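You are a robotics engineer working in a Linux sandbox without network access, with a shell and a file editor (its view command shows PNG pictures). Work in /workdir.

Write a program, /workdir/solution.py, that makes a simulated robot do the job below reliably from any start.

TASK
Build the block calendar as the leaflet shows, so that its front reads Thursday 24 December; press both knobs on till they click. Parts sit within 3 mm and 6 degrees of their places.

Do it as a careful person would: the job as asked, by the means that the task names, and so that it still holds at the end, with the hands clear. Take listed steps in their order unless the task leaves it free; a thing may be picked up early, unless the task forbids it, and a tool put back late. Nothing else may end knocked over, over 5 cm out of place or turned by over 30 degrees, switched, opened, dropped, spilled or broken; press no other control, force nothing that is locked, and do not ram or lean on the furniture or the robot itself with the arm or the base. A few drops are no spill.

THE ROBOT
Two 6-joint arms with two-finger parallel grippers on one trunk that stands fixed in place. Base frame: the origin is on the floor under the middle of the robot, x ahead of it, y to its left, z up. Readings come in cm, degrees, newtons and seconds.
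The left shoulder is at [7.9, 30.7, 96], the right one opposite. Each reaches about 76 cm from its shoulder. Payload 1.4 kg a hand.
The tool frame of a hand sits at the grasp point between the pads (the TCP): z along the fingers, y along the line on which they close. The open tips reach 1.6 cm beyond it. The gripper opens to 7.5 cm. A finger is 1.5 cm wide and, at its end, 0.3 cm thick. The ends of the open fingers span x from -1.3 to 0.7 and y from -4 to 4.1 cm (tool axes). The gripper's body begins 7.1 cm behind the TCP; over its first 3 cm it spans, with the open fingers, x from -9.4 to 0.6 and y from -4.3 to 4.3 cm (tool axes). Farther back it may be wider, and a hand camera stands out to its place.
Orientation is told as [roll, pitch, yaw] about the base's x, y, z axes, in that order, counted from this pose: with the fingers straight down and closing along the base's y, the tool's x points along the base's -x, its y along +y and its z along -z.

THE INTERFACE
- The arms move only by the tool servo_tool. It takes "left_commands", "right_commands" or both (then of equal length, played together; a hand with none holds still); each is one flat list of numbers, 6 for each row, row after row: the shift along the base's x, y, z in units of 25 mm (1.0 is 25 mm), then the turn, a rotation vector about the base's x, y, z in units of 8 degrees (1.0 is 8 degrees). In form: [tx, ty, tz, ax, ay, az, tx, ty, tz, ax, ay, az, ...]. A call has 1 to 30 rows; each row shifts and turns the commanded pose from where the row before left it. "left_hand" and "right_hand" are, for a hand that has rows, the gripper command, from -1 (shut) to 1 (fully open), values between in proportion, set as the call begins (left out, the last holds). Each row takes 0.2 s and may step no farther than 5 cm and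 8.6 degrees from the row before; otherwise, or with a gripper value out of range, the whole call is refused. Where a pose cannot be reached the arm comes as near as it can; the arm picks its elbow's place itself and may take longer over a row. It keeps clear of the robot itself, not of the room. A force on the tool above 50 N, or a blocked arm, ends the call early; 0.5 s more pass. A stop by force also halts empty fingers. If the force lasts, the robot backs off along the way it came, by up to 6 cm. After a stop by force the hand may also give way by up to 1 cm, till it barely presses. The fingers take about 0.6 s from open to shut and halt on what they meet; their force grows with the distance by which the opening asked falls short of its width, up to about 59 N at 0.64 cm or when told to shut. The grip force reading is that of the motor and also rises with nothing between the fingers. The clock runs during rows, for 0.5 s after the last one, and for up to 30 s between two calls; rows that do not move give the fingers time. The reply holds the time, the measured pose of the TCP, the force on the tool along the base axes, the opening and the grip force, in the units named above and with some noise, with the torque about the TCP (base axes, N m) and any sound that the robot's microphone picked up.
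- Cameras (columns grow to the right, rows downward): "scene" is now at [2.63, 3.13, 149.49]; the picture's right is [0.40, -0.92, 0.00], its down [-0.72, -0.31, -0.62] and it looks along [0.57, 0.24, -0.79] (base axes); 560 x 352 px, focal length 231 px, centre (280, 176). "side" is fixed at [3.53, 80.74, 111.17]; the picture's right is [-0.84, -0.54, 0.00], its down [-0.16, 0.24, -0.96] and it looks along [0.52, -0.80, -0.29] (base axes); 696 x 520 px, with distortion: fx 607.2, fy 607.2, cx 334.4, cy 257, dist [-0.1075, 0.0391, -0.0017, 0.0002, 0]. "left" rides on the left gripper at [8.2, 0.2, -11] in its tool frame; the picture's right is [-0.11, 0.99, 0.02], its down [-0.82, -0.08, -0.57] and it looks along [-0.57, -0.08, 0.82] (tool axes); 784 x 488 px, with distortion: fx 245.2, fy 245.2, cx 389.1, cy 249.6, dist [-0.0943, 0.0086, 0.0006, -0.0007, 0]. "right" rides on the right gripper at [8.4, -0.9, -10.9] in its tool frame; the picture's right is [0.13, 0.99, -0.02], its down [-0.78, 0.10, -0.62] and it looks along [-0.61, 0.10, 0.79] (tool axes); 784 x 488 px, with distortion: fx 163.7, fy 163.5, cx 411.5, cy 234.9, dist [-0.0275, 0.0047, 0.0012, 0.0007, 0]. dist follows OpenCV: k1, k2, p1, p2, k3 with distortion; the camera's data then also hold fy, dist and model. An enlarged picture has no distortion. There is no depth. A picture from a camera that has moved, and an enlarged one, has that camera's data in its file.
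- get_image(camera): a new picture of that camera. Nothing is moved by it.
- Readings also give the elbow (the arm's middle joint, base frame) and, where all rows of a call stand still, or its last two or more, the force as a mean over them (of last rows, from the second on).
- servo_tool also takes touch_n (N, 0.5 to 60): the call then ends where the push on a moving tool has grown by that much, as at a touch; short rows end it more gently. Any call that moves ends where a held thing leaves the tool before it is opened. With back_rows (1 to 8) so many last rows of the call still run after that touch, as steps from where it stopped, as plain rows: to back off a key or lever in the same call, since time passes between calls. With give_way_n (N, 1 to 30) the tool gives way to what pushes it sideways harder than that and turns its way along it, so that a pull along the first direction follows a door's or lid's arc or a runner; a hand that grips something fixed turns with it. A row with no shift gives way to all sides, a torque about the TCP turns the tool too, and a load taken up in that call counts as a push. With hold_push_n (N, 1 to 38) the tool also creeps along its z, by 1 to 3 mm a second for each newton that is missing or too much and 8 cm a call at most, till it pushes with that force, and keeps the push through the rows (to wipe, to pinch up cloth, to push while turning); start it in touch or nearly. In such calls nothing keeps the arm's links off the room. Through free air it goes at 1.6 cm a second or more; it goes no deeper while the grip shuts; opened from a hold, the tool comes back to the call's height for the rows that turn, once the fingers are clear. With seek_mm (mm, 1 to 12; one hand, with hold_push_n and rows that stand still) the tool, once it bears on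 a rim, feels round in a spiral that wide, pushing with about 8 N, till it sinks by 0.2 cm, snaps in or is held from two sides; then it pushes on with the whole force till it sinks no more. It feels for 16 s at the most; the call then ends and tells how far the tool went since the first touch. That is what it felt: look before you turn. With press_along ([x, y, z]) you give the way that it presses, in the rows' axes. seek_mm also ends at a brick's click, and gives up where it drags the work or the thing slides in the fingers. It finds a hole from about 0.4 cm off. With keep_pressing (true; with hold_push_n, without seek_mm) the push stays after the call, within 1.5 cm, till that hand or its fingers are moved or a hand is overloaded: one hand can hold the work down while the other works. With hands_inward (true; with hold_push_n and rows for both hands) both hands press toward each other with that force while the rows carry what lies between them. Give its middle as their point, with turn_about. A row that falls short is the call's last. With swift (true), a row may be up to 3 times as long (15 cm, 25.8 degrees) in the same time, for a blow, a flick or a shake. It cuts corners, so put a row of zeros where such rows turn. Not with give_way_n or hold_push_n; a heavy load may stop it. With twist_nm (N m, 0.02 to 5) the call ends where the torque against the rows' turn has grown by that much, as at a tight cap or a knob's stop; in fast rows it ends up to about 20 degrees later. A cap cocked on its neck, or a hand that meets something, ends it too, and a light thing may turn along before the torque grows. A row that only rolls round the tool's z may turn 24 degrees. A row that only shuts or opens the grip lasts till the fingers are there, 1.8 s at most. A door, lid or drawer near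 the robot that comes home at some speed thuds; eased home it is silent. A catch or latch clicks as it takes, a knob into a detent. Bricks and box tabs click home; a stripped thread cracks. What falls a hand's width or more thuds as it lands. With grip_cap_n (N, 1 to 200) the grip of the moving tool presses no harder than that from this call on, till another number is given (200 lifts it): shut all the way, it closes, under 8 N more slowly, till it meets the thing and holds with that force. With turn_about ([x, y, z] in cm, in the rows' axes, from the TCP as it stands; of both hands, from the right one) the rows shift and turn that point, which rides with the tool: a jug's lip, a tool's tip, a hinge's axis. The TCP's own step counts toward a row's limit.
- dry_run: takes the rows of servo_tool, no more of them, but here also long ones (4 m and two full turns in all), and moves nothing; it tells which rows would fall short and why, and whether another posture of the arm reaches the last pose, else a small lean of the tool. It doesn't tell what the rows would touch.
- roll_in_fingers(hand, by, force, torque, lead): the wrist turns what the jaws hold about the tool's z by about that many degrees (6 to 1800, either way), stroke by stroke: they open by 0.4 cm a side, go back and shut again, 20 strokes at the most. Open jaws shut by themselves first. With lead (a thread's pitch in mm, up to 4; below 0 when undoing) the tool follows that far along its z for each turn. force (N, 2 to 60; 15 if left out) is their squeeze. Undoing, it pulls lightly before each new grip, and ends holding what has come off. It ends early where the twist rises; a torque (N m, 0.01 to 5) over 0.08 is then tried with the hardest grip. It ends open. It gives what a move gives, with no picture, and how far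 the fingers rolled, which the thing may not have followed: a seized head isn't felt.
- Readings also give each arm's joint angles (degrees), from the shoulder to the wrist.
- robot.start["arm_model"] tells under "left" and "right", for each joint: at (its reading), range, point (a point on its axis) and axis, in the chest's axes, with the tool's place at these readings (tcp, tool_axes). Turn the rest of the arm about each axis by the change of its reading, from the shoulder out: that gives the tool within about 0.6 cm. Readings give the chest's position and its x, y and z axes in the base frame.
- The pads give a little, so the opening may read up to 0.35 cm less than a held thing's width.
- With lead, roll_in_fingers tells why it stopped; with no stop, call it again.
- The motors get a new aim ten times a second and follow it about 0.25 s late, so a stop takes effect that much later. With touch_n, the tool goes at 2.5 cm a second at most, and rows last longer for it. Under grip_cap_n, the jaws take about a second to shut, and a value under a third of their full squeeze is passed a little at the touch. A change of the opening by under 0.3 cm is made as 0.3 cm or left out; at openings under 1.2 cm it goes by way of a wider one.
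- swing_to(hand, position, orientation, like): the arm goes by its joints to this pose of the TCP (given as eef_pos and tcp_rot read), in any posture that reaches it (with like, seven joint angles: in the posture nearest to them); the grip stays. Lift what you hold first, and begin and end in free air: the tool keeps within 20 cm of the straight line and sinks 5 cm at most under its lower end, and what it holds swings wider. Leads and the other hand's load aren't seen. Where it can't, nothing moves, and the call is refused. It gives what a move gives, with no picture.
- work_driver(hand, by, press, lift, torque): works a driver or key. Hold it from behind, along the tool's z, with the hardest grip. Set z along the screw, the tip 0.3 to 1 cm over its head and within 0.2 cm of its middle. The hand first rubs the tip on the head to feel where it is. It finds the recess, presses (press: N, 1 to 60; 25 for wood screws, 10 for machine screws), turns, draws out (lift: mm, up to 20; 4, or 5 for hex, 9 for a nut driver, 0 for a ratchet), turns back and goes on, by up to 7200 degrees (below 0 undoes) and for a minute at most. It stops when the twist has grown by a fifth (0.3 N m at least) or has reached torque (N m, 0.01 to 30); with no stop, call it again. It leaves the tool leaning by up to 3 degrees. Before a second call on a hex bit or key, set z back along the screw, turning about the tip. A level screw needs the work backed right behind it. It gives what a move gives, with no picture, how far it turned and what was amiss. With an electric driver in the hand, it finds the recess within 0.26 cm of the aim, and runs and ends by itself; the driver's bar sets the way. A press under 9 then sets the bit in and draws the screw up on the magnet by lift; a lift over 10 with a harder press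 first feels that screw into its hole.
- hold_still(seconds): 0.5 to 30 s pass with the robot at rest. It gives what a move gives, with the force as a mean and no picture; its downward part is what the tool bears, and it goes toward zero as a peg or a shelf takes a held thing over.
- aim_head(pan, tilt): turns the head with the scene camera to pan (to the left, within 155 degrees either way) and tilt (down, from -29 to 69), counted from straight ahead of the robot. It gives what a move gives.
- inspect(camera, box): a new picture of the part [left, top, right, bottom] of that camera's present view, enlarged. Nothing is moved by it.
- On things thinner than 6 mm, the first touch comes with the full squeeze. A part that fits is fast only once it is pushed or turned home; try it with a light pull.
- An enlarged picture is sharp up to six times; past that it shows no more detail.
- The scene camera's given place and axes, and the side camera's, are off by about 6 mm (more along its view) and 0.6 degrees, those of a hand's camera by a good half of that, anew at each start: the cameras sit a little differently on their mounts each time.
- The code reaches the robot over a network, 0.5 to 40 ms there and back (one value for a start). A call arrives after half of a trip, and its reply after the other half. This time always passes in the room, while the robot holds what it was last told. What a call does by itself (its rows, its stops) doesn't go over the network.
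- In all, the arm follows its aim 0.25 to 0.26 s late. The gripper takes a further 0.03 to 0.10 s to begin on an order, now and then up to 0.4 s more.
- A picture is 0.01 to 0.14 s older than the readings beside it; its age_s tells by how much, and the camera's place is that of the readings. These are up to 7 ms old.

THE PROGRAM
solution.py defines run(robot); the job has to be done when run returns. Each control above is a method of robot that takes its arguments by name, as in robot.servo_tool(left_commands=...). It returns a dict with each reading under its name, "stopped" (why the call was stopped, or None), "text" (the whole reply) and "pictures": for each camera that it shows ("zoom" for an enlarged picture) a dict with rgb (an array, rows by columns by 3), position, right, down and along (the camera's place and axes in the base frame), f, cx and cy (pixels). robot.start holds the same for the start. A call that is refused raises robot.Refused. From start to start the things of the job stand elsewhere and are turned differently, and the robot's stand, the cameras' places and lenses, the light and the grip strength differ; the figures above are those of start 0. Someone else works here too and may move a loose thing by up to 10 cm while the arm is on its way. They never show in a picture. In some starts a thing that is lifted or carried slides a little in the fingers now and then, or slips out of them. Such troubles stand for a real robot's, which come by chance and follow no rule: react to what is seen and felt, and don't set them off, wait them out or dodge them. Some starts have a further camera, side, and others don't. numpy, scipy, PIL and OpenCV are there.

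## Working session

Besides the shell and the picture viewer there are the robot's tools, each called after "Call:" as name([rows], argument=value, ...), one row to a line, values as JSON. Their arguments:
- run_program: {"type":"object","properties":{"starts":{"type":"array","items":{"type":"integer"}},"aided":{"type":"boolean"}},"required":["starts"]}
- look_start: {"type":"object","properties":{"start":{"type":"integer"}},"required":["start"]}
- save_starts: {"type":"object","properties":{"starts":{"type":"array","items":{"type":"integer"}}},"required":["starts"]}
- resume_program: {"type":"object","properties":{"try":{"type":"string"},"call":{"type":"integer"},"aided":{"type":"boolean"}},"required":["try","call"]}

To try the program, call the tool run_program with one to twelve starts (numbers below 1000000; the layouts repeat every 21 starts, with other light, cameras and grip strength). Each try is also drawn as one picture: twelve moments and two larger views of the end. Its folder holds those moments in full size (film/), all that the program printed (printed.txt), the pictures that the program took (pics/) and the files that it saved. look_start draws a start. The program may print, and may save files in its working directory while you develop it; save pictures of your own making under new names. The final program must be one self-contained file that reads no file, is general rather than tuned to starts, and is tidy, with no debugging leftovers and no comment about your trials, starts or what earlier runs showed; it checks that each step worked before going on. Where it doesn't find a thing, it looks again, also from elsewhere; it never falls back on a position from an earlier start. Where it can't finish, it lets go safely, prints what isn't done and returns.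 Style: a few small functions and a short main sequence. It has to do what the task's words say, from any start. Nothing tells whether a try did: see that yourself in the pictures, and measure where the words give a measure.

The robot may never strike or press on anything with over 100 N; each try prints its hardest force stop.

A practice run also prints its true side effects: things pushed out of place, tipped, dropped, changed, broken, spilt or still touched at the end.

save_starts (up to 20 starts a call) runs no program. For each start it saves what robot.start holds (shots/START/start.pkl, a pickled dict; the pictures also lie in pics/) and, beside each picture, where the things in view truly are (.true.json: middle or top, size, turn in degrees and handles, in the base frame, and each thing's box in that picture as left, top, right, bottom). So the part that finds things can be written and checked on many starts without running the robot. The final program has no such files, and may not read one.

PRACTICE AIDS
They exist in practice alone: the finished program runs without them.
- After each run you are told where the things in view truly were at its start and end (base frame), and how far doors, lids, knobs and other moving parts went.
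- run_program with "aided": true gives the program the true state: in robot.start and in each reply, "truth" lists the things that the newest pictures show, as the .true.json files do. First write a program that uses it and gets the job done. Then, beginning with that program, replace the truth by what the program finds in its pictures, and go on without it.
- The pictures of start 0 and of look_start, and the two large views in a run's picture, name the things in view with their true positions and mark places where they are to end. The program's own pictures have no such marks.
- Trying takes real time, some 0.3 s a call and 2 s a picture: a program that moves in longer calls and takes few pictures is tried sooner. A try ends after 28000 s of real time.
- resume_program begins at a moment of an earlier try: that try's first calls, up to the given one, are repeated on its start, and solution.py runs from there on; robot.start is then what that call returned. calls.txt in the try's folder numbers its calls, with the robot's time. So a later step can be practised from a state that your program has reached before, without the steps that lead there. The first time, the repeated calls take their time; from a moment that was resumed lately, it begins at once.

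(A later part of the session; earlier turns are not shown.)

View /workdir/tmp/a.png

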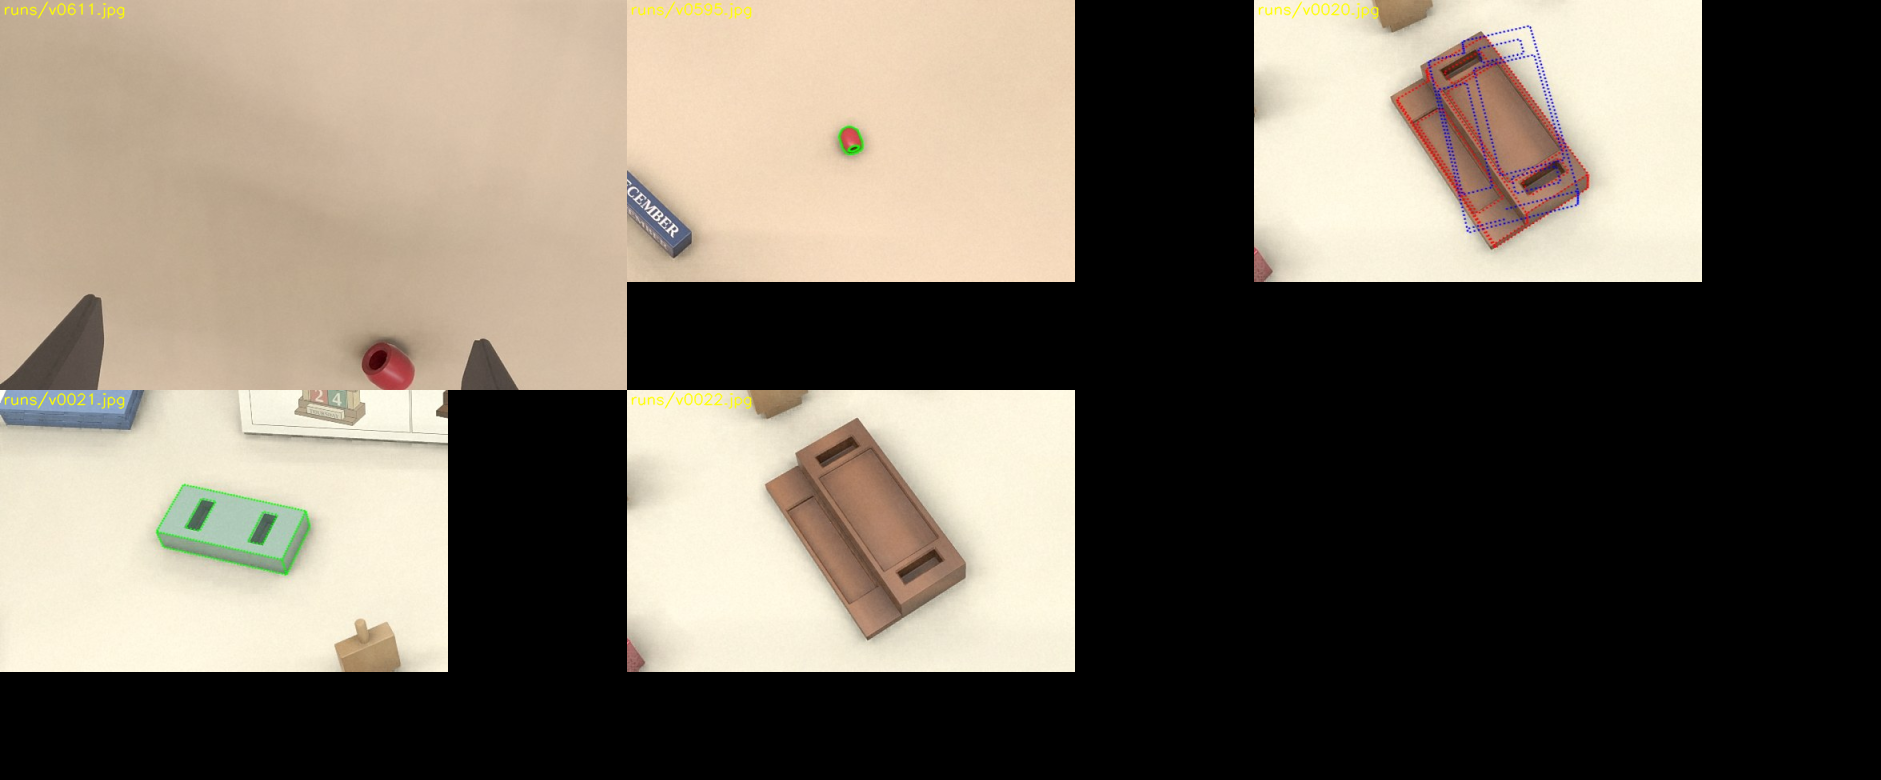

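```bash
cd /workdir && wc -l src/*.py && cat src/a_geom.py src/b_kin.py src/c_shapes.py src/d_parts.py
```

```text
   69 src/a_geom.py
   54 src/b_kin.py
  118 src/c_shapes.py
  195 src/d_parts.py
  160 src/e_fit.py
   95 src/f_state.py
  180 src/g_arm.py
  246 src/h_bench.py
  238 src/i_survey.py
  237 src/j_plan.py
  200 src/k_act.py
  121 src/l_main.py
 1913 total
import collections
import contextlib
import dataclasses
import functools
import itertools

import cv2
import numpy as np
from scipy import ndimage
from scipy.linalg import block_diag
from scipy.spatial import ConvexHull, KDTree
from scipy.spatial.transform import Rotation

X, Y, Z = np.eye(3)
rad = np.radians


# ---------------------------------------------------------------- poses (4 x 4, in cm and radians)

def pose(shift=(0, 0, 0), turn=(0, 0, 0)):
    """Poses from shifts and rotation vectors; both may be stacks."""
    shift, turn = np.broadcast_arrays(np.asarray(shift, float), np.asarray(turn, float))
    out = np.zeros(shift.shape[:-1] + (4, 4))
    out[..., :3, :3] = Rotation.from_rotvec(turn.reshape(-1, 3).copy()).as_matrix().reshape(shift.shape + (3,))
    out[..., :3, 3] = shift
    out[..., 3, 3] = 1
    return out


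inv = np.linalg.inv


def apply(T, points):
    return points @ np.swapaxes(T[..., :3, :3], -1, -2) + T[..., None, :3, 3]


def gap(a, b):
    """Shift and rotation vector, in the outer axes, that take pose a to pose b."""
    turn = Rotation.from_matrix(b[..., :3, :3] @ np.swapaxes(a[..., :3, :3], -1, -2)).as_rotvec()
    return np.concatenate([b[..., :3, 3] - a[..., :3, 3], turn], -1)


def moved(T, step):
    """The inverse of gap: pose T, shifted and turned about its own origin."""
    step = np.asarray(step, float)
    out = pose(turn=step[..., 3:]) @ T
    out[..., :3, 3] = T[..., :3, 3] + step[..., :3]
    return out


def above(T, height):
    return pose(np.multiply.outer(height, Z)) @ T


def norm(v):
    return np.linalg.norm(v, axis=-1)


def unit(v):
    return v / np.maximum(norm(v), 1e-9)[..., None]


def dot(a, b):
    return (a * b).sum(-1)


def angle(a, b, axis):
    """Signed angle from a to b about the axis."""
    return np.arctan2(dot(np.cross(a, b), axis), dot(a, b) - dot(a, axis) * dot(b, axis))
# ---------------------------------------------------------------- kinematics

JOINTS = [0, 1, 3, 4, 5, 6]


class Chain:
    """One arm: a turntable, three parallel hinges and a two-axis wrist."""

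    def __init__(self, model, chest):
        self.rest = rad(model["at"])[JOINTS]
        self.limits = rad(model["range"])[JOINTS]
        self.points = np.array(model["point"])[JOINTS] + chest
        self.axes = unit(np.array(model["axis"])[JOINTS])
        turn = Rotation.from_matrix(np.transpose(model["tool_axes"])).as_rotvec()
        self.tool = pose(np.add(model["tcp"], chest), turn)
        self.wrist = self.points[4] + self.axes[4] * dot(self.points[5] - self.points[4], self.axes[4])
        self.out = np.cross(self.axes[1], Z)

    def links(self, q):
        """How each link has moved from the rest posture."""
        T, links = np.eye(4), []
        for j, (point, axis) in enumerate(zip(self.points, self.axes)):
            T = T @ pose(point, (q - self.rest)[..., j, None] * axis) @ pose(-point)
            links.append(T)
        return links

    def forward(self, q):
        return self.links(q)[-1] @ self.tool

    def inverse(self, T, zeros=np.zeros(6)):
        """Joint readings for tool poses, and the least room to a joint's end (below 0: out of reach)."""
        base, shoulder, elbow, hinge = self.points[:4]
        across = self.axes[1]
        change = T @ inv(self.tool)
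        R = change[..., :3, :3]
        wrist = R @ self.wrist + change[..., :3, 3] - base
        swing = angle(self.out, wrist, self.axes[0])
        back = pose(turn=-swing[..., None] * self.axes[0])[..., :3, :3]
        R, wrist = back @ R, (back @ wrist[..., None])[..., 0] + base
        pitch = angle(self.axes[5], R @ self.axes[5], across)
        tilt = pose(turn=pitch[..., None] * across)[..., :3, :3]
        span = wrist + tilt @ (hinge - self.wrist) - shoulder
        upper, fore, length = norm(elbow - shoulder), norm(hinge - elbow), norm(span)
        bend = np.arccos(np.clip((length ** 2 - upper ** 2 - fore ** 2) / (2 * upper * fore), -1, 1))
        lift = angle(elbow - shoulder, span, across) - np.arctan2(fore * np.sin(bend), upper + fore * np.cos(bend))
        fold = bend - angle(elbow - shoulder, hinge - elbow, across)
        R = np.swapaxes(tilt, -1, -2) @ R
        yaw = angle(self.axes[5], R @ self.axes[5], self.axes[4])
        roll = angle(self.axes[4] @ R, self.axes[4], self.axes[5])
        q = self.rest - zeros + np.stack([swing, lift, fold, pitch - lift - fold, yaw, roll], -1)
        middle = self.limits.mean(1)
        q = (q - middle + np.pi) % (2 * np.pi) - np.pi + middle
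        room = np.minimum(q - self.limits[:, 0], self.limits[:, 1] - q).min(-1)
        return q, np.minimum(room, bend - zeros[2] - rad(14))
# ---------------------------------------------------------------- shapes

class Solid:
    """The convex hull of some points."""

    def __init__(self, corners):
        self.corners = np.asarray(corners, float)
        planes = np.unique(ConvexHull(self.corners).equations.round(6), axis=0)
        self.normals, self.offsets = planes[:, :3], planes[:, 3]

    def distance(self, points):
        return (points @ self.normals.T + self.offsets).max(-1)

    def hides(self, points, eye, margin):
        """Whether the solid, grown by the margin, lies between each point and the eye."""
        start = points @ self.normals.T + self.offsets - margin
        rate = (eye - points) @ self.normals.T + 1e-12
        enter = np.where(rate < 0, -start / rate, 0).max(-1)
        leave = np.where(rate > 0, -start / rate, 1).min(-1)
        return enter < leave

    def outline(self, eye, count=60):
        """Points of the silhouette, and its direction there."""
        rays = self.corners - eye
        sight = unit(rays.mean(0))
        across = unit(np.cross(sight, (0.1, 0.2, 1)))
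        flat = rays @ np.stack([across, np.cross(sight, across)], 1) / (rays @ sight)[:, None]
        loop = ConvexHull(flat).vertices
        loop = np.append(loop, loop[0])
        way = np.append(0, np.cumsum(norm(np.diff(flat[loop], axis=0))))
        at = (np.arange(count) + 0.5) / count * way[-1]
        step = np.searchsorted(way, at) - 1
        a, b = self.corners[loop[step]], self.corners[loop[step + 1]]
        return a + ((at - way[step]) / np.diff(way)[step])[:, None] * (b - a), unit(b - a)


def box(x, y, z):
    """Each side is a range, or a length that lies evenly about zero."""
    return Solid(list(itertools.product(*[(-s / 2, s / 2) if np.isscalar(s) else s for s in (x, y, z)])))


def circle(count):
    turns = np.arange(count) * 2 * np.pi / count
    return np.stack([np.cos(turns), np.sin(turns), 0 * turns], -1)


def turned(*profile):
    """A solid of revolution about z, from radii and heights."""
    return Solid(np.concatenate([radius * circle(36) + height * Z for radius, height in profile]))


def dotted(a, b, spacing):
    count = max(int(norm(b - a) / spacing), 1)
    return a + (np.arange(count)[:, None] + 0.5) / count * (b - a)


class Shape:
    """A part at its nominal size: the room that it takes and the edges that a camera sees of it."""

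    def __init__(self, boxes=(), bevel=0.0, rounded=()):
        self.bevel, self.rounded = bevel, rounded
        self.solids = [*boxes, *rounded]
        self.corners = np.concatenate([solid.corners for solid in self.solids])
        self.size = np.ptp(self.corners, axis=0)
        self.spacing = 0.1 + self.size.max() / 70
        self.edges = np.concatenate([np.zeros((0, 4, 3))] + [self.box_edges(solid) for solid in boxes])
        self.marks, self.lettering = np.zeros((0, 3, 3)), None

    def distance(self, points):
        return np.min([solid.distance(points) for solid in self.solids], axis=0)

    def box_edges(self, solid):
        """Points on the box's free edges, each with the edge's direction and its two faces' normals."""
        found = []
        for a, b in itertools.combinations(solid.corners, 2):
            if np.count_nonzero(a - b) == 1:
                first, second = np.diag(np.sign(a - solid.corners.mean(0)))[a == b]
                points = dotted(a, b, self.spacing)
                beside = [self.distance(points + side * (first - second)) for side in (-0.02, 0.02)]
                found += [(p, unit(b - a), first, second) for p in points[np.min(beside, axis=0) > 0]]
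        return np.array(found)

    def mark(self, points, tangents, normal):
        """Adds a line on a face or just under it."""
        self.marks = np.concatenate([self.marks, np.stack(np.broadcast_arrays(points, tangents, normal), 1)])

    def hole(self, middle, radius, normal, count=16):
        self.mark(middle + radius * circle(count), np.cross(Z, circle(count)), normal)

    def pocket(self, middle, length, width):
        corners = middle + np.array([(-1, -1, 0), (1, -1, 0), (1, 1, 0), (-1, 1, 0)]) * (length / 2, width / 2, 0)
        for a, b in zip(corners, np.roll(corners, 1, 0)):
            self.mark(dotted(a, b, self.spacing), unit(b - a), Z)

    def lines(self, eye):
        """What faces the eye: points, their lines' directions and their weights."""
        points, tangents, first, second = np.swapaxes(self.edges, 0, 1)
        sight = unit(eye - points)
        facing = np.stack([dot(sight, first), dot(sight, second)])
        crease = facing.min(0) > 0
        out = unit(np.cross(tangents, sight))
        out = np.where(crease[:, None], unit(first + second), out * np.sign(dot(out, first + second))[:, None])
        shown = (facing.max(0) > 0) & ~(crease & (facing.min(0) < 0.04)) & ~self.hides(points, eye, -0.01)
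        points = points + self.bevel * (out - first - second)
        sets = [(points[shown], tangents[shown], np.where(crease[shown], 0.5, 1.0))]
        points, tangents, normals = np.swapaxes(self.marks, 0, 1)
        shown = (dot(unit(eye - points), normals) > 0.3) & ~self.hides(points + 0.15 * normals, eye, 0)
        sets.append((points[shown], tangents[shown], np.full(shown.sum(), 0.4)))
        for solid in self.rounded:
            points, tangents = solid.outline(eye)
            shown = ~self.hides(points, eye, -0.02)
            sets.append((points[shown], tangents[shown], np.full(shown.sum(), 0.8)))
        return [np.concatenate(column) for column in zip(*sets)]

    def hides(self, points, eye, margin):
        return np.any([solid.hides(points, eye, margin) for solid in self.solids], axis=0)


# ---------------------------------------------------------------- the kit, at its nominal size
# A part's axes are those of the finished calendar: x to the reader's right, y to the back, z up.

POST_X, ROW_Y = 5.43, 1.41
UPRIGHT, FACE_DOWN, UPSIDE_DOWN, FACE_UP = ROLLS = pose(turn=np.outer(range(4), X) * np.pi / 2)
ON_END = pose(turn=np.outer((-1, 1), Y) * np.pi / 2)
SIDES = np.concatenate([ROLLS, ON_END])


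def spins(count):
    return pose(turn=np.outer(range(count), Z) * 2 * np.pi / count)


def plinth_shape():
    shape = Shape([box(14.04, (-1.24, 4.06), 2.58), box(14.04, (-4.06, -1.24), (-1.29, -0.52))])
    shape.pocket((-POST_X, ROW_Y, 1.29), 1.28, 3.26)
    shape.pocket((POST_X, ROW_Y, 1.29), 1.28, 3.26)
    shape.pocket((0, ROW_Y, 1.29), 8.93, 4.68)
    shape.pocket((0, -2.73, -0.52), 8.82, 2.22)
    return shape


def post_shape():
    pin = turned((0.4, 1.2), (0.4, 3.82), (0.24, 3.98))
    return Shape([box(1.4, 4.2, (-2.55, 1.76)), box(1, 3, (-3.96, -2.55))], 0.11, [pin])


def rail_shape():
    ridges = [box(8.4, (y - 0.155, y + 0.155), (0.465, 0.725)) for y in (-1.28, 1.28)]
    shape = Shape([box(13.64, 4.2, (-0.725, 0.465)), *ridges])
    for x in (-POST_X, POST_X):
        shape.hole((x, 0, 0.465), 0.48, Z)
        shape.hole((x, 0, -0.725), 0.48, -Z)
    return shape


def knob_shape():
    shape = Shape(rounded=[turned((0.72, -1.04), (0.85, -0.58), (0.82, 0.46), (0.49, 0.88), (0.01, 1.06))])
    shape.hole((0, 0, -0.94), 0.43, -Z, 32)
    return shape


def holder_shape():
    shape = Shape([box(11.1, 5.3, 2.06)])
    for x in (-2.78, 2.78):
        shape.pocket((x, 0, 1.03), 1.28, 3.26)
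    return shape


# The print on the faces as bitmaps: 16 rows of 16 for a figure, 8 rows of 96 for a word.
GLYPHS = {
    "0": "018007e00e700e700e701e781e781e781e781e781e780e700e700e7007e00000",
    "1": "008003c00fc00bc003c003c003c003c003c003c003c003c003c003c007e00ff0",
    "2": "01000fe00870087000780070007000e000e001c0030006000c001ff81ff80000",
    "3": "00000fe008f008700070007000e003c001f0007000780038107818701fe00000",
    "4": "0070007000f001f001f00370067004700c7018701ff81ff81ff8007000700070",
    "5": "0fe00ff00ff008000800080008000fe00070007800380038187818701fe00780",
    "6": "00c003f006300e100e001e001fc01ff01c701c781c381e380e380e7007e00000",
    "7": "08001ff81ff0183010300060006000c000c001c0018003800300070006000000",
    "8": "000007e00e700e701e780e700e7007e00e701e701c381c381c380e700ff00000",
    "DECEMBER":
        "0000000000000000000000001fe1ee1fc7f9e0f3d8fd1fc00e39c0380700f1f39c701c700e39c4700720b973dc721c70"
        "0e39cc7007309e738e721fc00e39c13827088c718e709ce01fe1ee0fc7d9c0f3fc7b9e38000000000000000000000000",
    "FRIDAY":
        "006f83cc01e1e400783e1c00001c11e3c1c1c780781e1800001c01e1c1c1c1c09c0f3000001c41e3c1c1c1c19e07e000"
        "001f41ff01c1c1c3cf03c000001c01e781c1c1c20703c000001c01e1c1c1c3840383c000003c00e0e3c3dc0c02c1c000",
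    "NOVEMBER":
        "0000000000000000000000001e0c773e1ffcf03ffc7f1fe00789c38e11847878c6380e300dc9c1c621c85cb8cc380e30"
        "0cf9c1c741f84f38e73f0ee00439c383c1824638c3300e700e107f0183fc6219f63f0f38000000000000000000000000",
    "OCTOBER":
        "0000000000000000000000000f3c1c37ff8e387bc7fc7fc01c0e781038bc1c71c70078e01c0e700038381e7f879078e0"
        "1c0e700038381e79e7907f801c0e7810383c1c70e70079c00f1c1c30780e3879e7fe78f0000000000000000000000000",
    "SATURDAY":
        "0000000000000000000000000cc0e13f9e19e61fe01c1c30180170181c18c30e383e0e201f0138181c18c30e1c270740"
        "03c238181c18ee0e1c7f838010641c180c10c70e1883838018cc0e3c07f1e39e7181c380000000000000000000000000",
    "SEPTEMBER":
        "0000000000000000000000000f9fe7e7fefe381cfe3f8fe0189c273c62e03c3ce7384e701f1e873860e43e5cfe390e70"
        "03dc87e060e4379ce3390fe010dc270060e1331ce3b84e701f1fe700f0ff303cfe3fce38000000000000000000000000",
    "SUNDAY":
        "00fe3e0ef819f3000e07838001821c0c3e1870f01f03830003c01c0c3f1870703781c60001fc1c0427d870782380fc00"
        "003f1c0421f870787fc0780000071c0c20f8707081e0700003060e18203870e180e0700001f803e07800f301c1818c00",
    "THURSDAY":
        "0000000000000000000000001dedc3de1dee0ec7b00e1e301185c38e08e398071c160e2001c1e78e08e71f870e2707c0"
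        "01c1c38e08ee03e70c6f838001c1c38e18e710671c41c38003c1e7c7e0f3bf8ff881ebc0000000000000000000000000",
}
FACES = np.array([(X, Z), (X, Y), (-X, Z), (X, -Y), (Y, Z), (-Y, Z)])       # the right and the up of each face's print

Lettering = collections.namedtuple("Lettering", "points normals turns inks")


def strokes(bitmaps):
    """The bitmaps without their grain and without broad glare."""
    soft = ndimage.gaussian_filter(bitmaps, (0.6, 0.8), axes=(-2, -1))
    return soft - ndimage.gaussian_filter(soft, 1.7, axes=(-2, -1))


def lettered(size, ink, words):
    """A block with light (1) or dark (-1) print on its front, top, back, bottom, right and left."""
    shape, words = Shape([box(*size)], 0.105), words.split()
    rows, columns, height, width = (16, 16, 3.2, 3.2) if words[0].isdigit() else (8, 96, 1.2, 7.6)
    v, u = np.meshgrid(height * (0.5 - (np.arange(rows) + 0.5) / rows),
                       width * ((np.arange(columns) + 0.5) / columns - 0.5), indexing="ij")
    normals = np.cross(FACES[:len(words), 0], FACES[:len(words), 1])
    points = np.stack([u, v], -1) @ FACES[:len(words), None] + normals[:, None, None] * size / 2
    bits = np.unpackbits(np.frombuffer(bytes.fromhex("".join(GLYPHS[word] for word in words)), np.uint8))
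    turns = np.array([T for T in (spins(4)[:, None] @ SIDES).reshape(-1, 4, 4) if np.allclose(abs(T[:3, :3]) @ size, size)])
    inks = ink * np.float32(bits)[KDTree(points.reshape(-1, 3)).query(apply(inv(turns)[:, None, None], points))[1]]
    shape.lettering = Lettering(points, normals, turns, strokes(inks))
    return shape


@dataclasses.dataclass
class Kind:
    name: str
    shape: Shape
    colour: tuple               # how much redder, bluer and brighter than the table it is, as logarithms
    grips: list                 # the line on which the fingers close, the point between them, the width, the risk
    depth: float                # how far beyond the TCP that point is held
    rests: np.ndarray           # how it may be put on the table
    homes: tuple = ()           # its places on the plinth
    entry: float = 0.0          # how far above its place it meets the parts that guide it
    symmetry: int = 1           # how many turns about z look the same
    leans: tuple = ()           # turns out of a rest (axis times degrees) from which it drops back into it
    tumbles: tuple = ()         # further turns in which it may lie after a fall
    home_lean: float = 0.0      # a forward lean at its place that keeps the rear finger off the cubes
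    aside: float = 0.0          # how far to the right of its place it has most room to come down
    lookout: float = 0.0        # how far before or behind its place it is first held, so as not to hide the calendar
    clicks: bool = False


def kit():
    """The kinds of parts in the leaflet's order."""
    middle = np.zeros(3)
    cube = dict(grips=[(axis, middle, 4.2, 0) for axis in (Y, X, Z)], depth=2.1, rests=SIDES,
                leans=[degrees * axis for axis in (X, Y) for degrees in (15, 27)])
    bar = dict(grips=[(axis, x * X, 2.0, abs(x) / 5) for axis in (Y, Z) for x in (0, -2.8, 2.8)], depth=1.85,
               rests=ROLLS, leans=[28 * X], entry=0.35)
    post = [(Y, (x, 0, 0.6), 4.2, abs(x)) for x in (0, -0.3, 0.3)] + [(X, 0.6 * Z, 1.4, 0)]
    post += [(axis, 3.1 * Z, 0.8, 1.5) for axis in circle(12)[:6]]
    rail = [(Y, (x, 0, z), 4.2, abs(x) / 5 + risk) for x in (0, -5, 5) for z, risk in ((0.08, 0), (-0.25, 0.3))]
    rail += [(Z, (x, 0, -0.13), 1.19, 2) for x in (-5.5, 5.5)]
    knob = [(Y, middle, 1.67, 0), (Z, middle, 2.1, 0)]
    knob += [(unit(2 * Y + Z), -0.1 * Z, 2.03, 5), (unit(Y + 2 * Z), -0.1 * Z, 2.25, 5)]
    return [
        Kind("plinth", plinth_shape(), (0.27, -0.17, -0.9),
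             [(Y, (x, ROW_Y, 0.6), 5.3, abs(x) / 5) for x in (0, -3, 3)], 1.0, ROLLS[:1]),
        Kind("post", post_shape(), (0.2, -0.31, -0.4), post, 1.0, np.array([UPRIGHT, *ON_END]),
             [(-POST_X, ROW_Y, 3.86), (POST_X, ROW_Y, 3.86)], entry=1.4, symmetry=2, tumbles=[90 * X]),
        Kind("red cube", lettered((4.2, 4.2, 4.2), 1, "2 0 7 1 8 6"), (0.95, 0.14, -1.1),
             homes=[(-2.19, ROW_Y, 3.1)], entry=0.3, aside=0.4, **cube),
        Kind("green cube", lettered((4.2, 4.2, 4.2), 1, "4 3 1 0 2 5"), (-0.5, -0.2, -0.6),
             homes=[(2.19, ROW_Y, 3.1)], entry=4.5, aside=0.18, **cube),
        Kind("weekday bar", lettered((8.44, 2, 2), -1, "THURSDAY FRIDAY SATURDAY SUNDAY"), (0, 0, -0.1),
             homes=[(0, -2.72, 0.11)], home_lean=12, **bar),
        Kind("rail", rail_shape(), (0.3, -0.15, -0.9), rail, 1.25, np.array([UPRIGHT, UPSIDE_DOWN, *ON_END]),
             [(0, ROW_Y, 6.36)], entry=2.2, symmetry=2, tumbles=[90 * X], lookout=5.0),
        Kind("knob", knob_shape(), (0.9, 0.14, -1.1), knob, 1.2, np.array([UPRIGHT, *ON_END, FACE_UP, FACE_DOWN]),
             [(-POST_X, ROW_Y, 7.88), (POST_X, ROW_Y, 7.88)], entry=1.0, symmetry=24, leans=[8 * Y, 15 * Y],
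             tumbles=[128 * X, 159 * X], clicks=True),
        Kind("month bar", lettered((8.44, 2, 2), 1, "DECEMBER SEPTEMBER OCTOBER NOVEMBER"), (-0.2, 0.33, -0.7),
             homes=[(0, ROW_Y, 7.83)], **bar),
    ]


def holder():
    """It lies among the parts, but does not belong to the calendar."""
    return Kind("post holder", holder_shape(), (-0.24, 0.02, -0.2), [], 0, ROLLS)


# ---------------------------------------------------------------- the hand, in tool axes

# Sections of a finger from its tip back: z, the x of its slanted edge, its thickness.
FINGER = [(1.6, -0.46, 0.29), (0.26, -1.62, 0.52), (-1.2, -2.9, 0.79), (-3, -4.8, 1.5), (-4.3, -6.6, 2.0),
          (-5.4, -9.4, 2.45), (-6.7, -9.4, 2.45)]


def finger(sections, side, opening, count=2):
    return [(x, side * (opening / 2 + y), z)
            for z, back, thick in sections for x in np.linspace(back, 0.65, count) for y in (0, thick)]


def hand_solids(opening):
    """The two fingertips, then the rest of the hand."""
    fingers = [Solid(finger(sections, side, opening)) for sections in (FINGER[:3], FINGER[2:]) for side in (-1, 1)]
    return fingers + [box((-9.4, 0.7), max(8.6, opening + 5), (-8.8, -6)), box((-7.5, -1.4), 6, (-30, -8.8))]


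def hand_balls(opening):
    """Middles and radii of balls that cover the hand and its camera."""
    balls = [(*point, 0) for side in (-1, 1) for point in finger(FINGER, side, opening, 3)]
    balls += [(x, y, -7.4, 1.3) for x in (-7.6, -4, -0.5) for y in (-3, 0, 3)]
    balls += [(-4.4, 0, -11, 4), (-4.4, 0, -16.6, 6.5), (1.5, 0, -12, 0.8), (5, 0, -12, 0.8), (8.4, 0, -11.6, 2)]
    return np.array(balls)[:, :3], np.array(balls)[:, 3]
```

```bash
cd /workdir && cat src/e_fit.py src/f_state.py src/g_arm.py
```

```text
# ---------------------------------------------------------------- fitting a shape to a picture

DIRECTIONS = 12


def camera_pose(picture):
    axes = np.stack([picture[key] for key in ("right", "down", "along")], 1)
    return pose(picture["position"], Rotation.from_matrix(axes).as_rotvec())


def sample(image, pixels):
    """The image at pixel places of any array shape."""
    flat = np.float32(pixels).reshape(len(pixels), -1, 2)
    values = cv2.remap(image, flat, None, cv2.INTER_LINEAR, borderMode=cv2.BORDER_REPLICATE)
    return values.reshape(pixels.shape[:-1] + image.shape[2:])


class View:
    """An enlarged picture, which has no distortion, with its edges."""

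    def __init__(self, picture):
        self.rgb, self.f = picture["rgb"], picture["f"]
        self.centre = np.array([picture["cx"], picture["cy"]]) - 0.5
        self.size = np.array(self.rgb.shape[1::-1])
        self.smooth = cv2.GaussianBlur(np.float32(self.rgb), (0, 0), 0.8)

    def pixels(self, points):
        return self.f * points[..., :2] / np.maximum(points[..., 2:], 0.1) + self.centre

    def shows(self, points, border=4):
        pixels = self.pixels(points)
        return ((pixels > border) & (pixels < self.size - 1 - border)).all(-1)

    def edge_distance(self):
        """For each direction, how many pixels away the nearest edge across that direction is."""
        image = cv2.GaussianBlur(np.sqrt(self.smooth + 10), (0, 0), 1.0)
        dx, dy = (np.int16(100 * cv2.Sobel(image, cv2.CV_32F, *order)) for order in ((1, 0), (0, 1)))
        strength = np.hypot(dx, dy)
        grain = float(np.median(strength[::4, ::4].max(-1)))
        rows, columns = np.nonzero(cv2.Canny(dx, dy, max(2 * grain, 30), max(3 * grain, 50), L2gradient=True))
        at = rows, columns, strength[rows, columns].argmax(-1)
        direction = np.arctan2(dy[at], dx[at]) / np.pi
        maps = []
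        for k in range(DIRECTIONS):
            near = np.abs((direction - k / DIRECTIONS + 0.5) % 1 - 0.5) < 1.1 / DIRECTIONS
            blank = np.ones(self.rgb.shape[:2], np.uint8)
            blank[rows[near], columns[near]] = 0
            maps.append(cv2.distanceTransform(blank, cv2.DIST_L2, 3))
        return np.array(maps)


class Outline:
    """The lines of a shape that a view should show, at pose T in the camera's axes and in the shape's units."""

    def __init__(self, view, shape, T, hidden):
        self.view, self.T = view, T
        lines = shape.lines(inv(T)[:3, 3])
        points = apply(T, lines[0])
        shown = view.shows(points) & ~hidden(points)
        self.share = shown.mean()
        self.points, self.tangents, self.weights = (column[shown] for column in lines)
        self.votes = self.weights / np.sqrt((np.abs(self.tangents @ self.tangents.T) > 0.9) @ self.weights + 5)
        self.few = np.random.default_rng(0).permutation(len(self.points))[:140]

    def project(self, T):
        """Pixel places, the directions across the lines, and how the places move with the pose."""
        points = apply(T, self.points)
        pixels = self.view.pixels(points)
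        along = unit(self.view.pixels(apply(T, self.points + 0.01 * self.tangents)) - pixels)
        rates = (self.view.pixels(apply(moved(T, 1e-4 * np.eye(6)), self.points)) - pixels) / 1e-4
        return pixels, along[:, ::-1] * (1, -1), rates

    def misfit(self, pixels, reach):
        """How far a few of the points, at these pixel places, are from edges of their direction (0 to 1)."""
        ends = self.view.pixels(apply(self.T, np.stack([self.points, self.points + 0.01 * self.tangents])[:, self.few]))
        layer = np.round(-np.arctan2(*(ends[1] - ends[0]).T) / np.pi * DIRECTIONS).astype(int) % DIRECTIONS
        at = np.clip(pixels + 0.5, 0, self.view.size - 1).astype(np.int32)
        away = self.view.edge_distance[layer, at[..., 1], at[..., 0]]
        return np.minimum(away / reach, 1) @ self.votes[self.few] / self.votes[self.few].sum()

    def search(self, spread, count):
        """Poses within the spread (a covariance) at which the lines lie near edges of their direction."""
        chance = np.random.default_rng(0)
        pixels, _, rates = self.project(self.T)
        root = np.linalg.cholesky(spread).T
        rates = np.float32(root @ rates[:, self.few].reshape(6, -1))
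        sizes, axes = np.linalg.eigh(rates @ rates.T / len(self.few))
        sizes = np.sqrt(np.maximum(sizes, 1e-6))
        steps = np.vstack([np.zeros(6), 1.3 * chance.normal(size=(3000, 6))])
        for reach in np.geomspace(max(sizes.max() / 3, 3), 2.5, 2 + int(np.log2(1 + sizes.max() / 4))):
            cost = self.misfit(pixels[self.few] + (steps @ rates).reshape(len(steps), -1, 2), reach)
            ranked, best = steps[np.argsort(cost + 0.002 * dot(steps, steps))[:600]], []
            while len(ranked) and len(best) < 24:
                best.append(ranked[0])
                ranked = ranked[norm((ranked - ranked[0]) @ axes * sizes) > 0.6 * reach]
            stray = chance.normal(size=(70, len(best), 6)) * np.minimum(0.35 * reach / sizes, 0.7) @ axes.T
            steps = np.vstack([best, (best + stray).reshape(-1, 6)])
        return moved(self.T, np.array(best[:count]) @ root)

    def offsets(self, pixels, across, reach):
        """How far across each line the best edge lies, and how clear it is (0 to 1)."""
        steps = np.arange(-reach - 1.5, reach + 1.6, 0.5)
        along = across[:, ::-1] * (1, -1)
        line = pixels[:, None] + steps[:, None] * across[:, None]
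        colours = np.mean([sample(self.view.smooth, line + k * along[:, None]) for k in (-3, -1.5, 0, 1.5, 3)], 0)
        slope = norm(colours[:, 2:] - colours[:, :-2]) / np.sqrt(colours.mean((1, 2)) + 10)[:, None]
        before, here, after = slope[:, :-2], slope[:, 1:-1], slope[:, 2:]
        peaks = np.where((here >= before) & (here > after), here, 0)
        best = np.arange(len(pixels)), (np.sqrt(peaks) * np.exp(-(steps[2:-2] / reach) ** 2)).argmax(1)
        bend = np.minimum(before[best] - 2 * here[best] + after[best], -1e-6)
        fraction = np.clip((before[best] - after[best]) / (2 * bend), -0.5, 0.5)
        return steps[2:-2][best[1]] + 0.5 * fraction, np.clip((peaks[best] - 0.08) / 0.25, 0, 1)

    def refine(self, T, prior, spread, reaches):
        """Draws the pose onto the edges. Gives it with the edges' information on it, their pull and the match."""
        stiffness = inv(spread)
        for reach in reaches:
            pixels, across, rates = self.project(T)
            offsets, clear = self.offsets(pixels, across, reach)
            rates, step = dot(rates, across).T, np.zeros(6)
            for _ in range(3):
                weights = 0.3 * self.weights ** 2 * clear / (1 + ((offsets - rates @ step) / (0.4 * reach)) ** 2) ** 2
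                information = rates.T @ (weights[:, None] * rates)
                step = np.linalg.solve(information + stiffness, rates.T @ (weights * offsets) + stiffness @ gap(T, prior))
            T = moved(T, step)
        left = offsets - rates @ step
        hits = np.minimum(2 * clear, 1) * np.exp(-(left / 1.5) ** 2)
        return Fit(np.average(hits, weights=self.votes), T, information, rates.T @ (weights * left), self.share)


Fit = collections.namedtuple("Fit", "match T information pull share")


def fit_shape(view, shape, prior, spread, hidden):
    """The best pose of the shape near the prior one, or None if too little of it is in view."""
    outline = Outline(view, shape, prior, hidden)
    if len(outline.points) < 15:
        return None
    fits = [outline.refine(prior, prior, spread, (5, 3, 2.5))]
    if fits[0].match < 0.85:
        fits += [outline.refine(T, prior, spread, (5, 3, 2.5)) for T in outline.search(spread, 4)]
    best = max(fits, key=lambda fit: fit.match)
    outline = Outline(view, shape, best.T, hidden)
    return outline.refine(best.T, prior, spread, (4, 3, 2, 2)) if len(outline.points) >= 15 else None


def read_print(view, lettering, T, hidden):
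    """How well the faces in view agree with the print, for each turn that leaves the block's outline as it is."""
    scores = np.zeros(len(lettering.turns))
    for points, normal, inks in zip(lettering.points, lettering.normals, np.swapaxes(lettering.inks, 0, 1)):
        facing = dot(unit(inv(T)[:3, 3] - points.mean((0, 1))), normal)
        if facing > 0.2:
            points = apply(T, points)
            shown = view.shows(points) & ~hidden(points.reshape(-1, 3)).reshape(points.shape[:2])
            if shown.mean() > 0.3:
                seen = strokes(np.log(sample(view.smooth, view.pixels(points)).min(-1) + 30))
                agreement = np.corrcoef(seen[shown], inks[:, shown] + 1e-6 * seen[shown])[0, 1:]
                scores += shown.mean() * min(2 * facing, 1) * np.nan_to_num(agreement)
    return scores
# ---------------------------------------------------------------- what is known of the robot and the parts

class Trouble(Exception):
    """A step has not worked; the caller looks afresh and tries again."""


def scatter(shift, turn):
    """Standard deviations of a pose, from cm and degrees."""
    return np.append(np.broadcast_to(shift, 3), rad(np.broadcast_to(turn, 3)))


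class Belief:
    """A Kalman filter over all that is uncertain: the arms' errors, the cameras, the table and the parts."""

    def __init__(self):
        self.x, self.spread = np.zeros(0), np.zeros((0, 0))

    def add(self, deviations, values=0.0):
        slot = slice(len(self.x), len(self.x) + len(deviations))
        self.x = np.append(self.x, np.broadcast_to(values, len(deviations)))
        self.spread = np.pad(self.spread, (0, len(deviations)))
        self.loosen(slot, deviations)
        return slot

    def loosen(self, slot, deviations):
        self.spread[slot, slot] += np.diag(np.square(deviations))

    def rewrite(self, slot, rates, values):
        """Gives the slot new values that depend on the old state by these rates."""
        change = np.eye(len(self.x))
        change[slot], self.x[slot] = rates, values
        self.spread = change @ self.spread @ change.T

    def linear(self, place):
        """The pose that a function of the state gives, and its rates of change."""
        poses = place(self.x + 1e-5 * np.eye(len(self.x) + 1, len(self.x), -1))
        return poses[0], gap(poses[0], poses[1:]).T / 1e-5

    def weigh(self, rates, information, pull):
        """What a measured pose would change: the state, its spread, and how surprising that is."""
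        shared = self.spread @ rates.T
        gain = inv(np.eye(6) + information @ rates @ shared)
        step = shared @ gain @ pull
        return step, shared @ gain @ information @ shared.T, gain @ pull @ rates @ step

    def learn(self, rates, information, pull):
        step, shrink, _ = self.weigh(rates, information, pull)
        self.x, self.spread = self.x + step, self.spread - (shrink + shrink.T) / 2


class Part:
    """One part. It rides on a hand, on the plinth or on nothing; T is None while its place is unknown."""

    def __init__(self, belief, kind):
        self.belief, self.kind, self.shape = belief, kind, kind.shape
        self.slot = belief.add(np.zeros(6))
        self.bulk = belief.add([0.05 / self.shape.size.max()])
        self.T = self.carrier = self.home = None
        self.propped = False        # whether it has come to lie on something other than the table

    def place(self, x):
        T = moved(self.T, x[..., self.slot])
        return T if self.carrier is None else self.carrier.place(x) @ T

    @property
    def pose(self):
        return self.place(self.belief.x)

    def put(self, carrier, place, deviations):
        """From now on it rides on the carrier, at about this place (a function of the state)."""
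        T, rates = self.belief.linear(place if carrier is None else lambda x: inv(carrier.place(x)) @ place(x))
        self.T, self.carrier, self.propped = T, carrier, False
        self.belief.rewrite(self.slot, rates, 0)
        self.belief.loosen(self.slot, deviations)

    def upset(self):
        """How far it may have moved unnoticed."""
        if isinstance(self.carrier, Arm):
            return scatter((0.35, 0.05, 0.35), (1.5, 7, 1.5))
        return scatter(0.15, 3) if self.carrier else scatter((0.3, 0.3, 0), (0, 0, 4))


class Head:
    """The scene camera."""

    name = "scene"

    def __init__(self, belief, picture):
        self.lens, self.T = picture, camera_pose(picture)
        self.slot = belief.add(scatter(0.6, 0.6))

    def camera(self, x):
        return moved(self.T, x[..., self.slot])


# ---------------------------------------------------------------- an arm

PARKED = rad([-80, -30, 95, 84, 90, 0])
PLAY = rad([0.15, 0.12, 0.15, 0.35, 0.35, 0.3])
FRICTION = rad([0.27, 0.8, 0.48, 0.45, 0.45, 0.37])
STIFFNESS = np.repeat([7000, 1350], 3)      # N cm to the radian
SQUEEZE = 30                                # the grip's force, in N, except for pressing
TOUCH = 3.0                                 # an upward force, in N, that friction does not feign


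def friction(turns):
    """How far each joint trails its aim after turning by so much."""
    return FRICTION * np.tanh(turns / rad(0.15))


class Arm:
    """Moves one arm, and knows its hand's true pose from the readings and the believed errors."""

    def __init__(self, robot, belief, name):
        self.robot, self.belief, self.name = robot, belief, name
        self.chain = Chain(robot.start["arm_model"][name], robot.start["chest position"])
        self.zeros = belief.add(rad([0.6, 0.7, 1.2, 2, 1.5, 2.5]))
        self.play = belief.add(PLAY)
        self.sag = belief.add(rad([1, 0.5, 0.4, 0.4]))
        self.stand = belief.add(scatter((0.9, 0.6, 0.3), (0.4, 1, 0.3)))
        self.bracket = belief.add(scatter(0.45, 0.35))
        self.q, self.held, self.snaps = self.chain.rest, None, 0
        self.note(robot.start)
        self.lens = robot.start["pictures"][name]
        self.mount = inv(self.read) @ camera_pose(self.lens)
        self.aim = self.q

    def note(self, reply):
        """Takes in the readings. The joints' play is forgotten as they travel."""
        turn = Rotation.from_euler("xyz", reply[f"{self.name}_tcp_rot"], degrees=True).as_rotvec()
        self.read = pose(reply[f"{self.name}_eef_pos"], turn) @ pose(turn=np.pi * Y)
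        self.opening = reply[f"{self.name}_grip_width"]
        self.force = np.array(reply.get(f"{self.name}_mean force", reply[f"{self.name}_ft_force"]))
        before, self.q = self.q, self.chain.inverse(self.read)[0]
        kept = np.exp(-norm(self.q - before) / rad(40))
        self.belief.rewrite(self.play, kept * np.eye(len(self.belief.x))[self.play], kept * self.belief.x[self.play])
        self.belief.loosen(self.play, PLAY * np.sqrt(1 - kept ** 2))

    def place(self, x, q=None):
        q = self.q if q is None else q
        links = self.chain.links(q)
        overhang = np.cross(Z, (links[-1] @ self.chain.tool)[:3, 2])
        load = np.array([overhang @ links[j][:3, :3] @ self.chain.axes[j] for j in (3, 4)])
        q = q + x[..., self.zeros] + x[..., self.play]
        q[..., 3:5] += x[..., self.sag][..., :2] * load + x[..., self.sag][..., 2:] * np.tanh(6 * load)
        return self.footing(x) @ self.chain.forward(q)

    def footing(self, x):
        foot = pose(self.chain.points[0])
        return moved(foot, x[..., self.stand]) @ inv(foot)

    @property
    def pose(self):
        return self.place(self.belief.x)

    def camera(self, x):
        return self.place(x) @ moved(self.mount, x[..., self.bracket])

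    def solve(self, T):
        """Rough joint readings for many poses of the hand, and the room that the joints have left."""
        return self.chain.inverse(inv(self.footing(self.belief.x)) @ T, self.belief.x[self.zeros])

    def joints(self, T):
        """The joint readings at which the hand truly has this pose."""
        aim = T
        for _ in range(4):
            q, room = self.solve(aim)
            aim = moved(aim, gap(self.place(self.belief.x, q), T))
        if room < 0:
            raise Trouble(f"the {self.name} arm does not reach")
        return q

    def send(self, aims, **options):
        """Commands these joint angles, one for each row."""
        poses = self.chain.forward(np.vstack([self.aim, aims]))
        rows = gap(poses[:-1], poses[1:]) / np.repeat([2.5, rad(8)], 3)
        pieces = 1 + np.maximum(norm(rows[:, :3]) / 1.95, norm(rows[:, 3:]) / 1.05).astype(int)
        rows = np.repeat(rows / pieces[:, None], pieces, 0)
        for first in range(0, len(rows), 30):
            options[f"{self.name}_commands"] = rows[first:first + 30].ravel().tolist()
            reply = self.robot.servo_tool(**options)
            self.note(reply)
            self.snaps += "snap" in reply["text"] or "click" in reply["text"]
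            if reply["stopped"] or "out of reach" in reply["text"]:
                self.aim = self.q
                raise Trouble(reply["stopped"] or f"the {self.name} arm does not reach")
        self.aim = aims[-1]

    def follow(self, postures, push=0.0):
        """Goes through the postures, with each joint's aim ahead of them by what its friction takes."""
        path = np.vstack([self.q, postures])
        earlier = path[np.maximum(np.arange(len(postures)) - 3, 0)]
        self.send(path[1:] + friction(path[1:] - earlier) + push * self.give())
        return self.q - earlier[-1]

    def give(self):
        """How far each joint's aim has to be ahead for the hand to bear down with 1 N."""
        levers = gap(self.chain.forward(self.q + 1e-4 * np.eye(6)), self.chain.forward(self.q))[:, 2] / 1e-4
        return levers / STIFFNESS

    def retune(self, turned):
        """After a move in free air, each joint that turned trails its aim by just its friction."""
        trust = np.clip(np.abs(turned) / rad(1.3), 0.15, 1)
        lead = trust * friction(turned) + (1 - trust) * (self.aim - self.q)
        self.aim = self.q + np.clip(lead, -1.2 * FRICTION, 1.2 * FRICTION)

    def grip(self, opening):
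        rows = [self.q] * int(4 + abs(opening - self.opening))
        self.send(rows, grip_cap_n=SQUEEZE, **{f"{self.name}_hand": float(np.clip(opening / 3.75 - 1, -1, 1))})

    def sweep(self, postures):
        """Goes through the postures by even turns of the joints."""
        path = []
        for a, b in zip([self.q, *postures], postures):
            poses = self.chain.forward(np.linspace(a, b, 21))
            steps = gap(poses[:-1], poses[1:])
            count = int(20 * max(norm(steps[:, :3]).max() / 3, norm(steps[:, 3:]).max() / rad(6))) + 1
            path += list(np.linspace(a, b, count + 1)[1:])
        self.retune(self.follow(path))

    def line(self, T, pace=1.0, push=0.0):
        """Goes straight to the pose, by at most so many cm a row and bearing down with so many N."""
        step = gap(self.read, self.chain.forward(self.joints(T)))
        count = int(max(norm(step[:3]) / pace, norm(step[3:]) / rad(5))) + 1
        path = moved(self.read, np.outer(np.arange(1, count + 1) / count, step))
        return self.follow(self.chain.inverse(path)[0], push)

    def glide(self, T, within=0.4, pace=1.0):
        """Goes straight to the pose and corrects itself till it is near enough, or has come down on something."""
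        aim, nearest = T, np.inf
        for _ in range(7):
            turned = self.line(aim, pace)
            miss = gap(self.pose, T)
            aim, nearest = moved(self.pose, 0.75 * miss), min(nearest, norm(miss[:3]))
            if self.force[2] > 1.5 * TOUCH and miss[2] < 0.2:
                self.send([self.q])
                break
            self.retune(turned)
            if norm(miss * (1, 1, 0.6, 3, 3, 3)) < within:
                break
        if nearest > within + 0.6:
            raise Trouble(f"something is in the {self.name} hand's way")

    def lower(self, way):
        """Sinks along the way, which gives a pose for each height, till the hand bears on something. Gives that height."""
        bottom = way(0)[2, 3]
        stalls, height = 0, self.pose[2, 3] - bottom
        while stalls < (2 if self.force[2] > TOUCH else 4) and height > -0.8:
            turned = self.line(way(height - 0.4 - 0.2 * stalls))
            sunk = height - (self.pose[2, 3] - bottom)
            stalls, height = stalls + 1 if sunk < 0.12 else 0, height - sunk
            if not stalls and self.force[2] < TOUCH:
                self.retune(turned)
        self.send([self.q])
        return height

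    def press(self, done):
        """Pushes straight down, harder and harder up to 40 N, till that has done its work."""
        start, give = self.q, self.give()
        for push in range(4, 58, 3):
            if done() or self.force[2] > 38:
                break
            self.send([start + push * give] * 3, grip_cap_n=200)
        self.send(np.linspace(self.aim, start, 6))

    def balls(self, q, opening):
        """Middles and radii of balls over the hand and the forearm, with more to spare away from the fingertips."""
        links, points = self.chain.links(q), self.chain.points
        middles, radii = hand_balls(opening)
        radii = radii + 0.06 * norm(middles - (0, 0, 1.6) - middles * Y)
        forearm = apply(links[2], np.linspace(points[2], points[3], 5))
        return (np.concatenate([apply(links[-1] @ self.chain.tool, middles), forearm], -2),
                np.append(radii, np.full(5, 6.5)))
```

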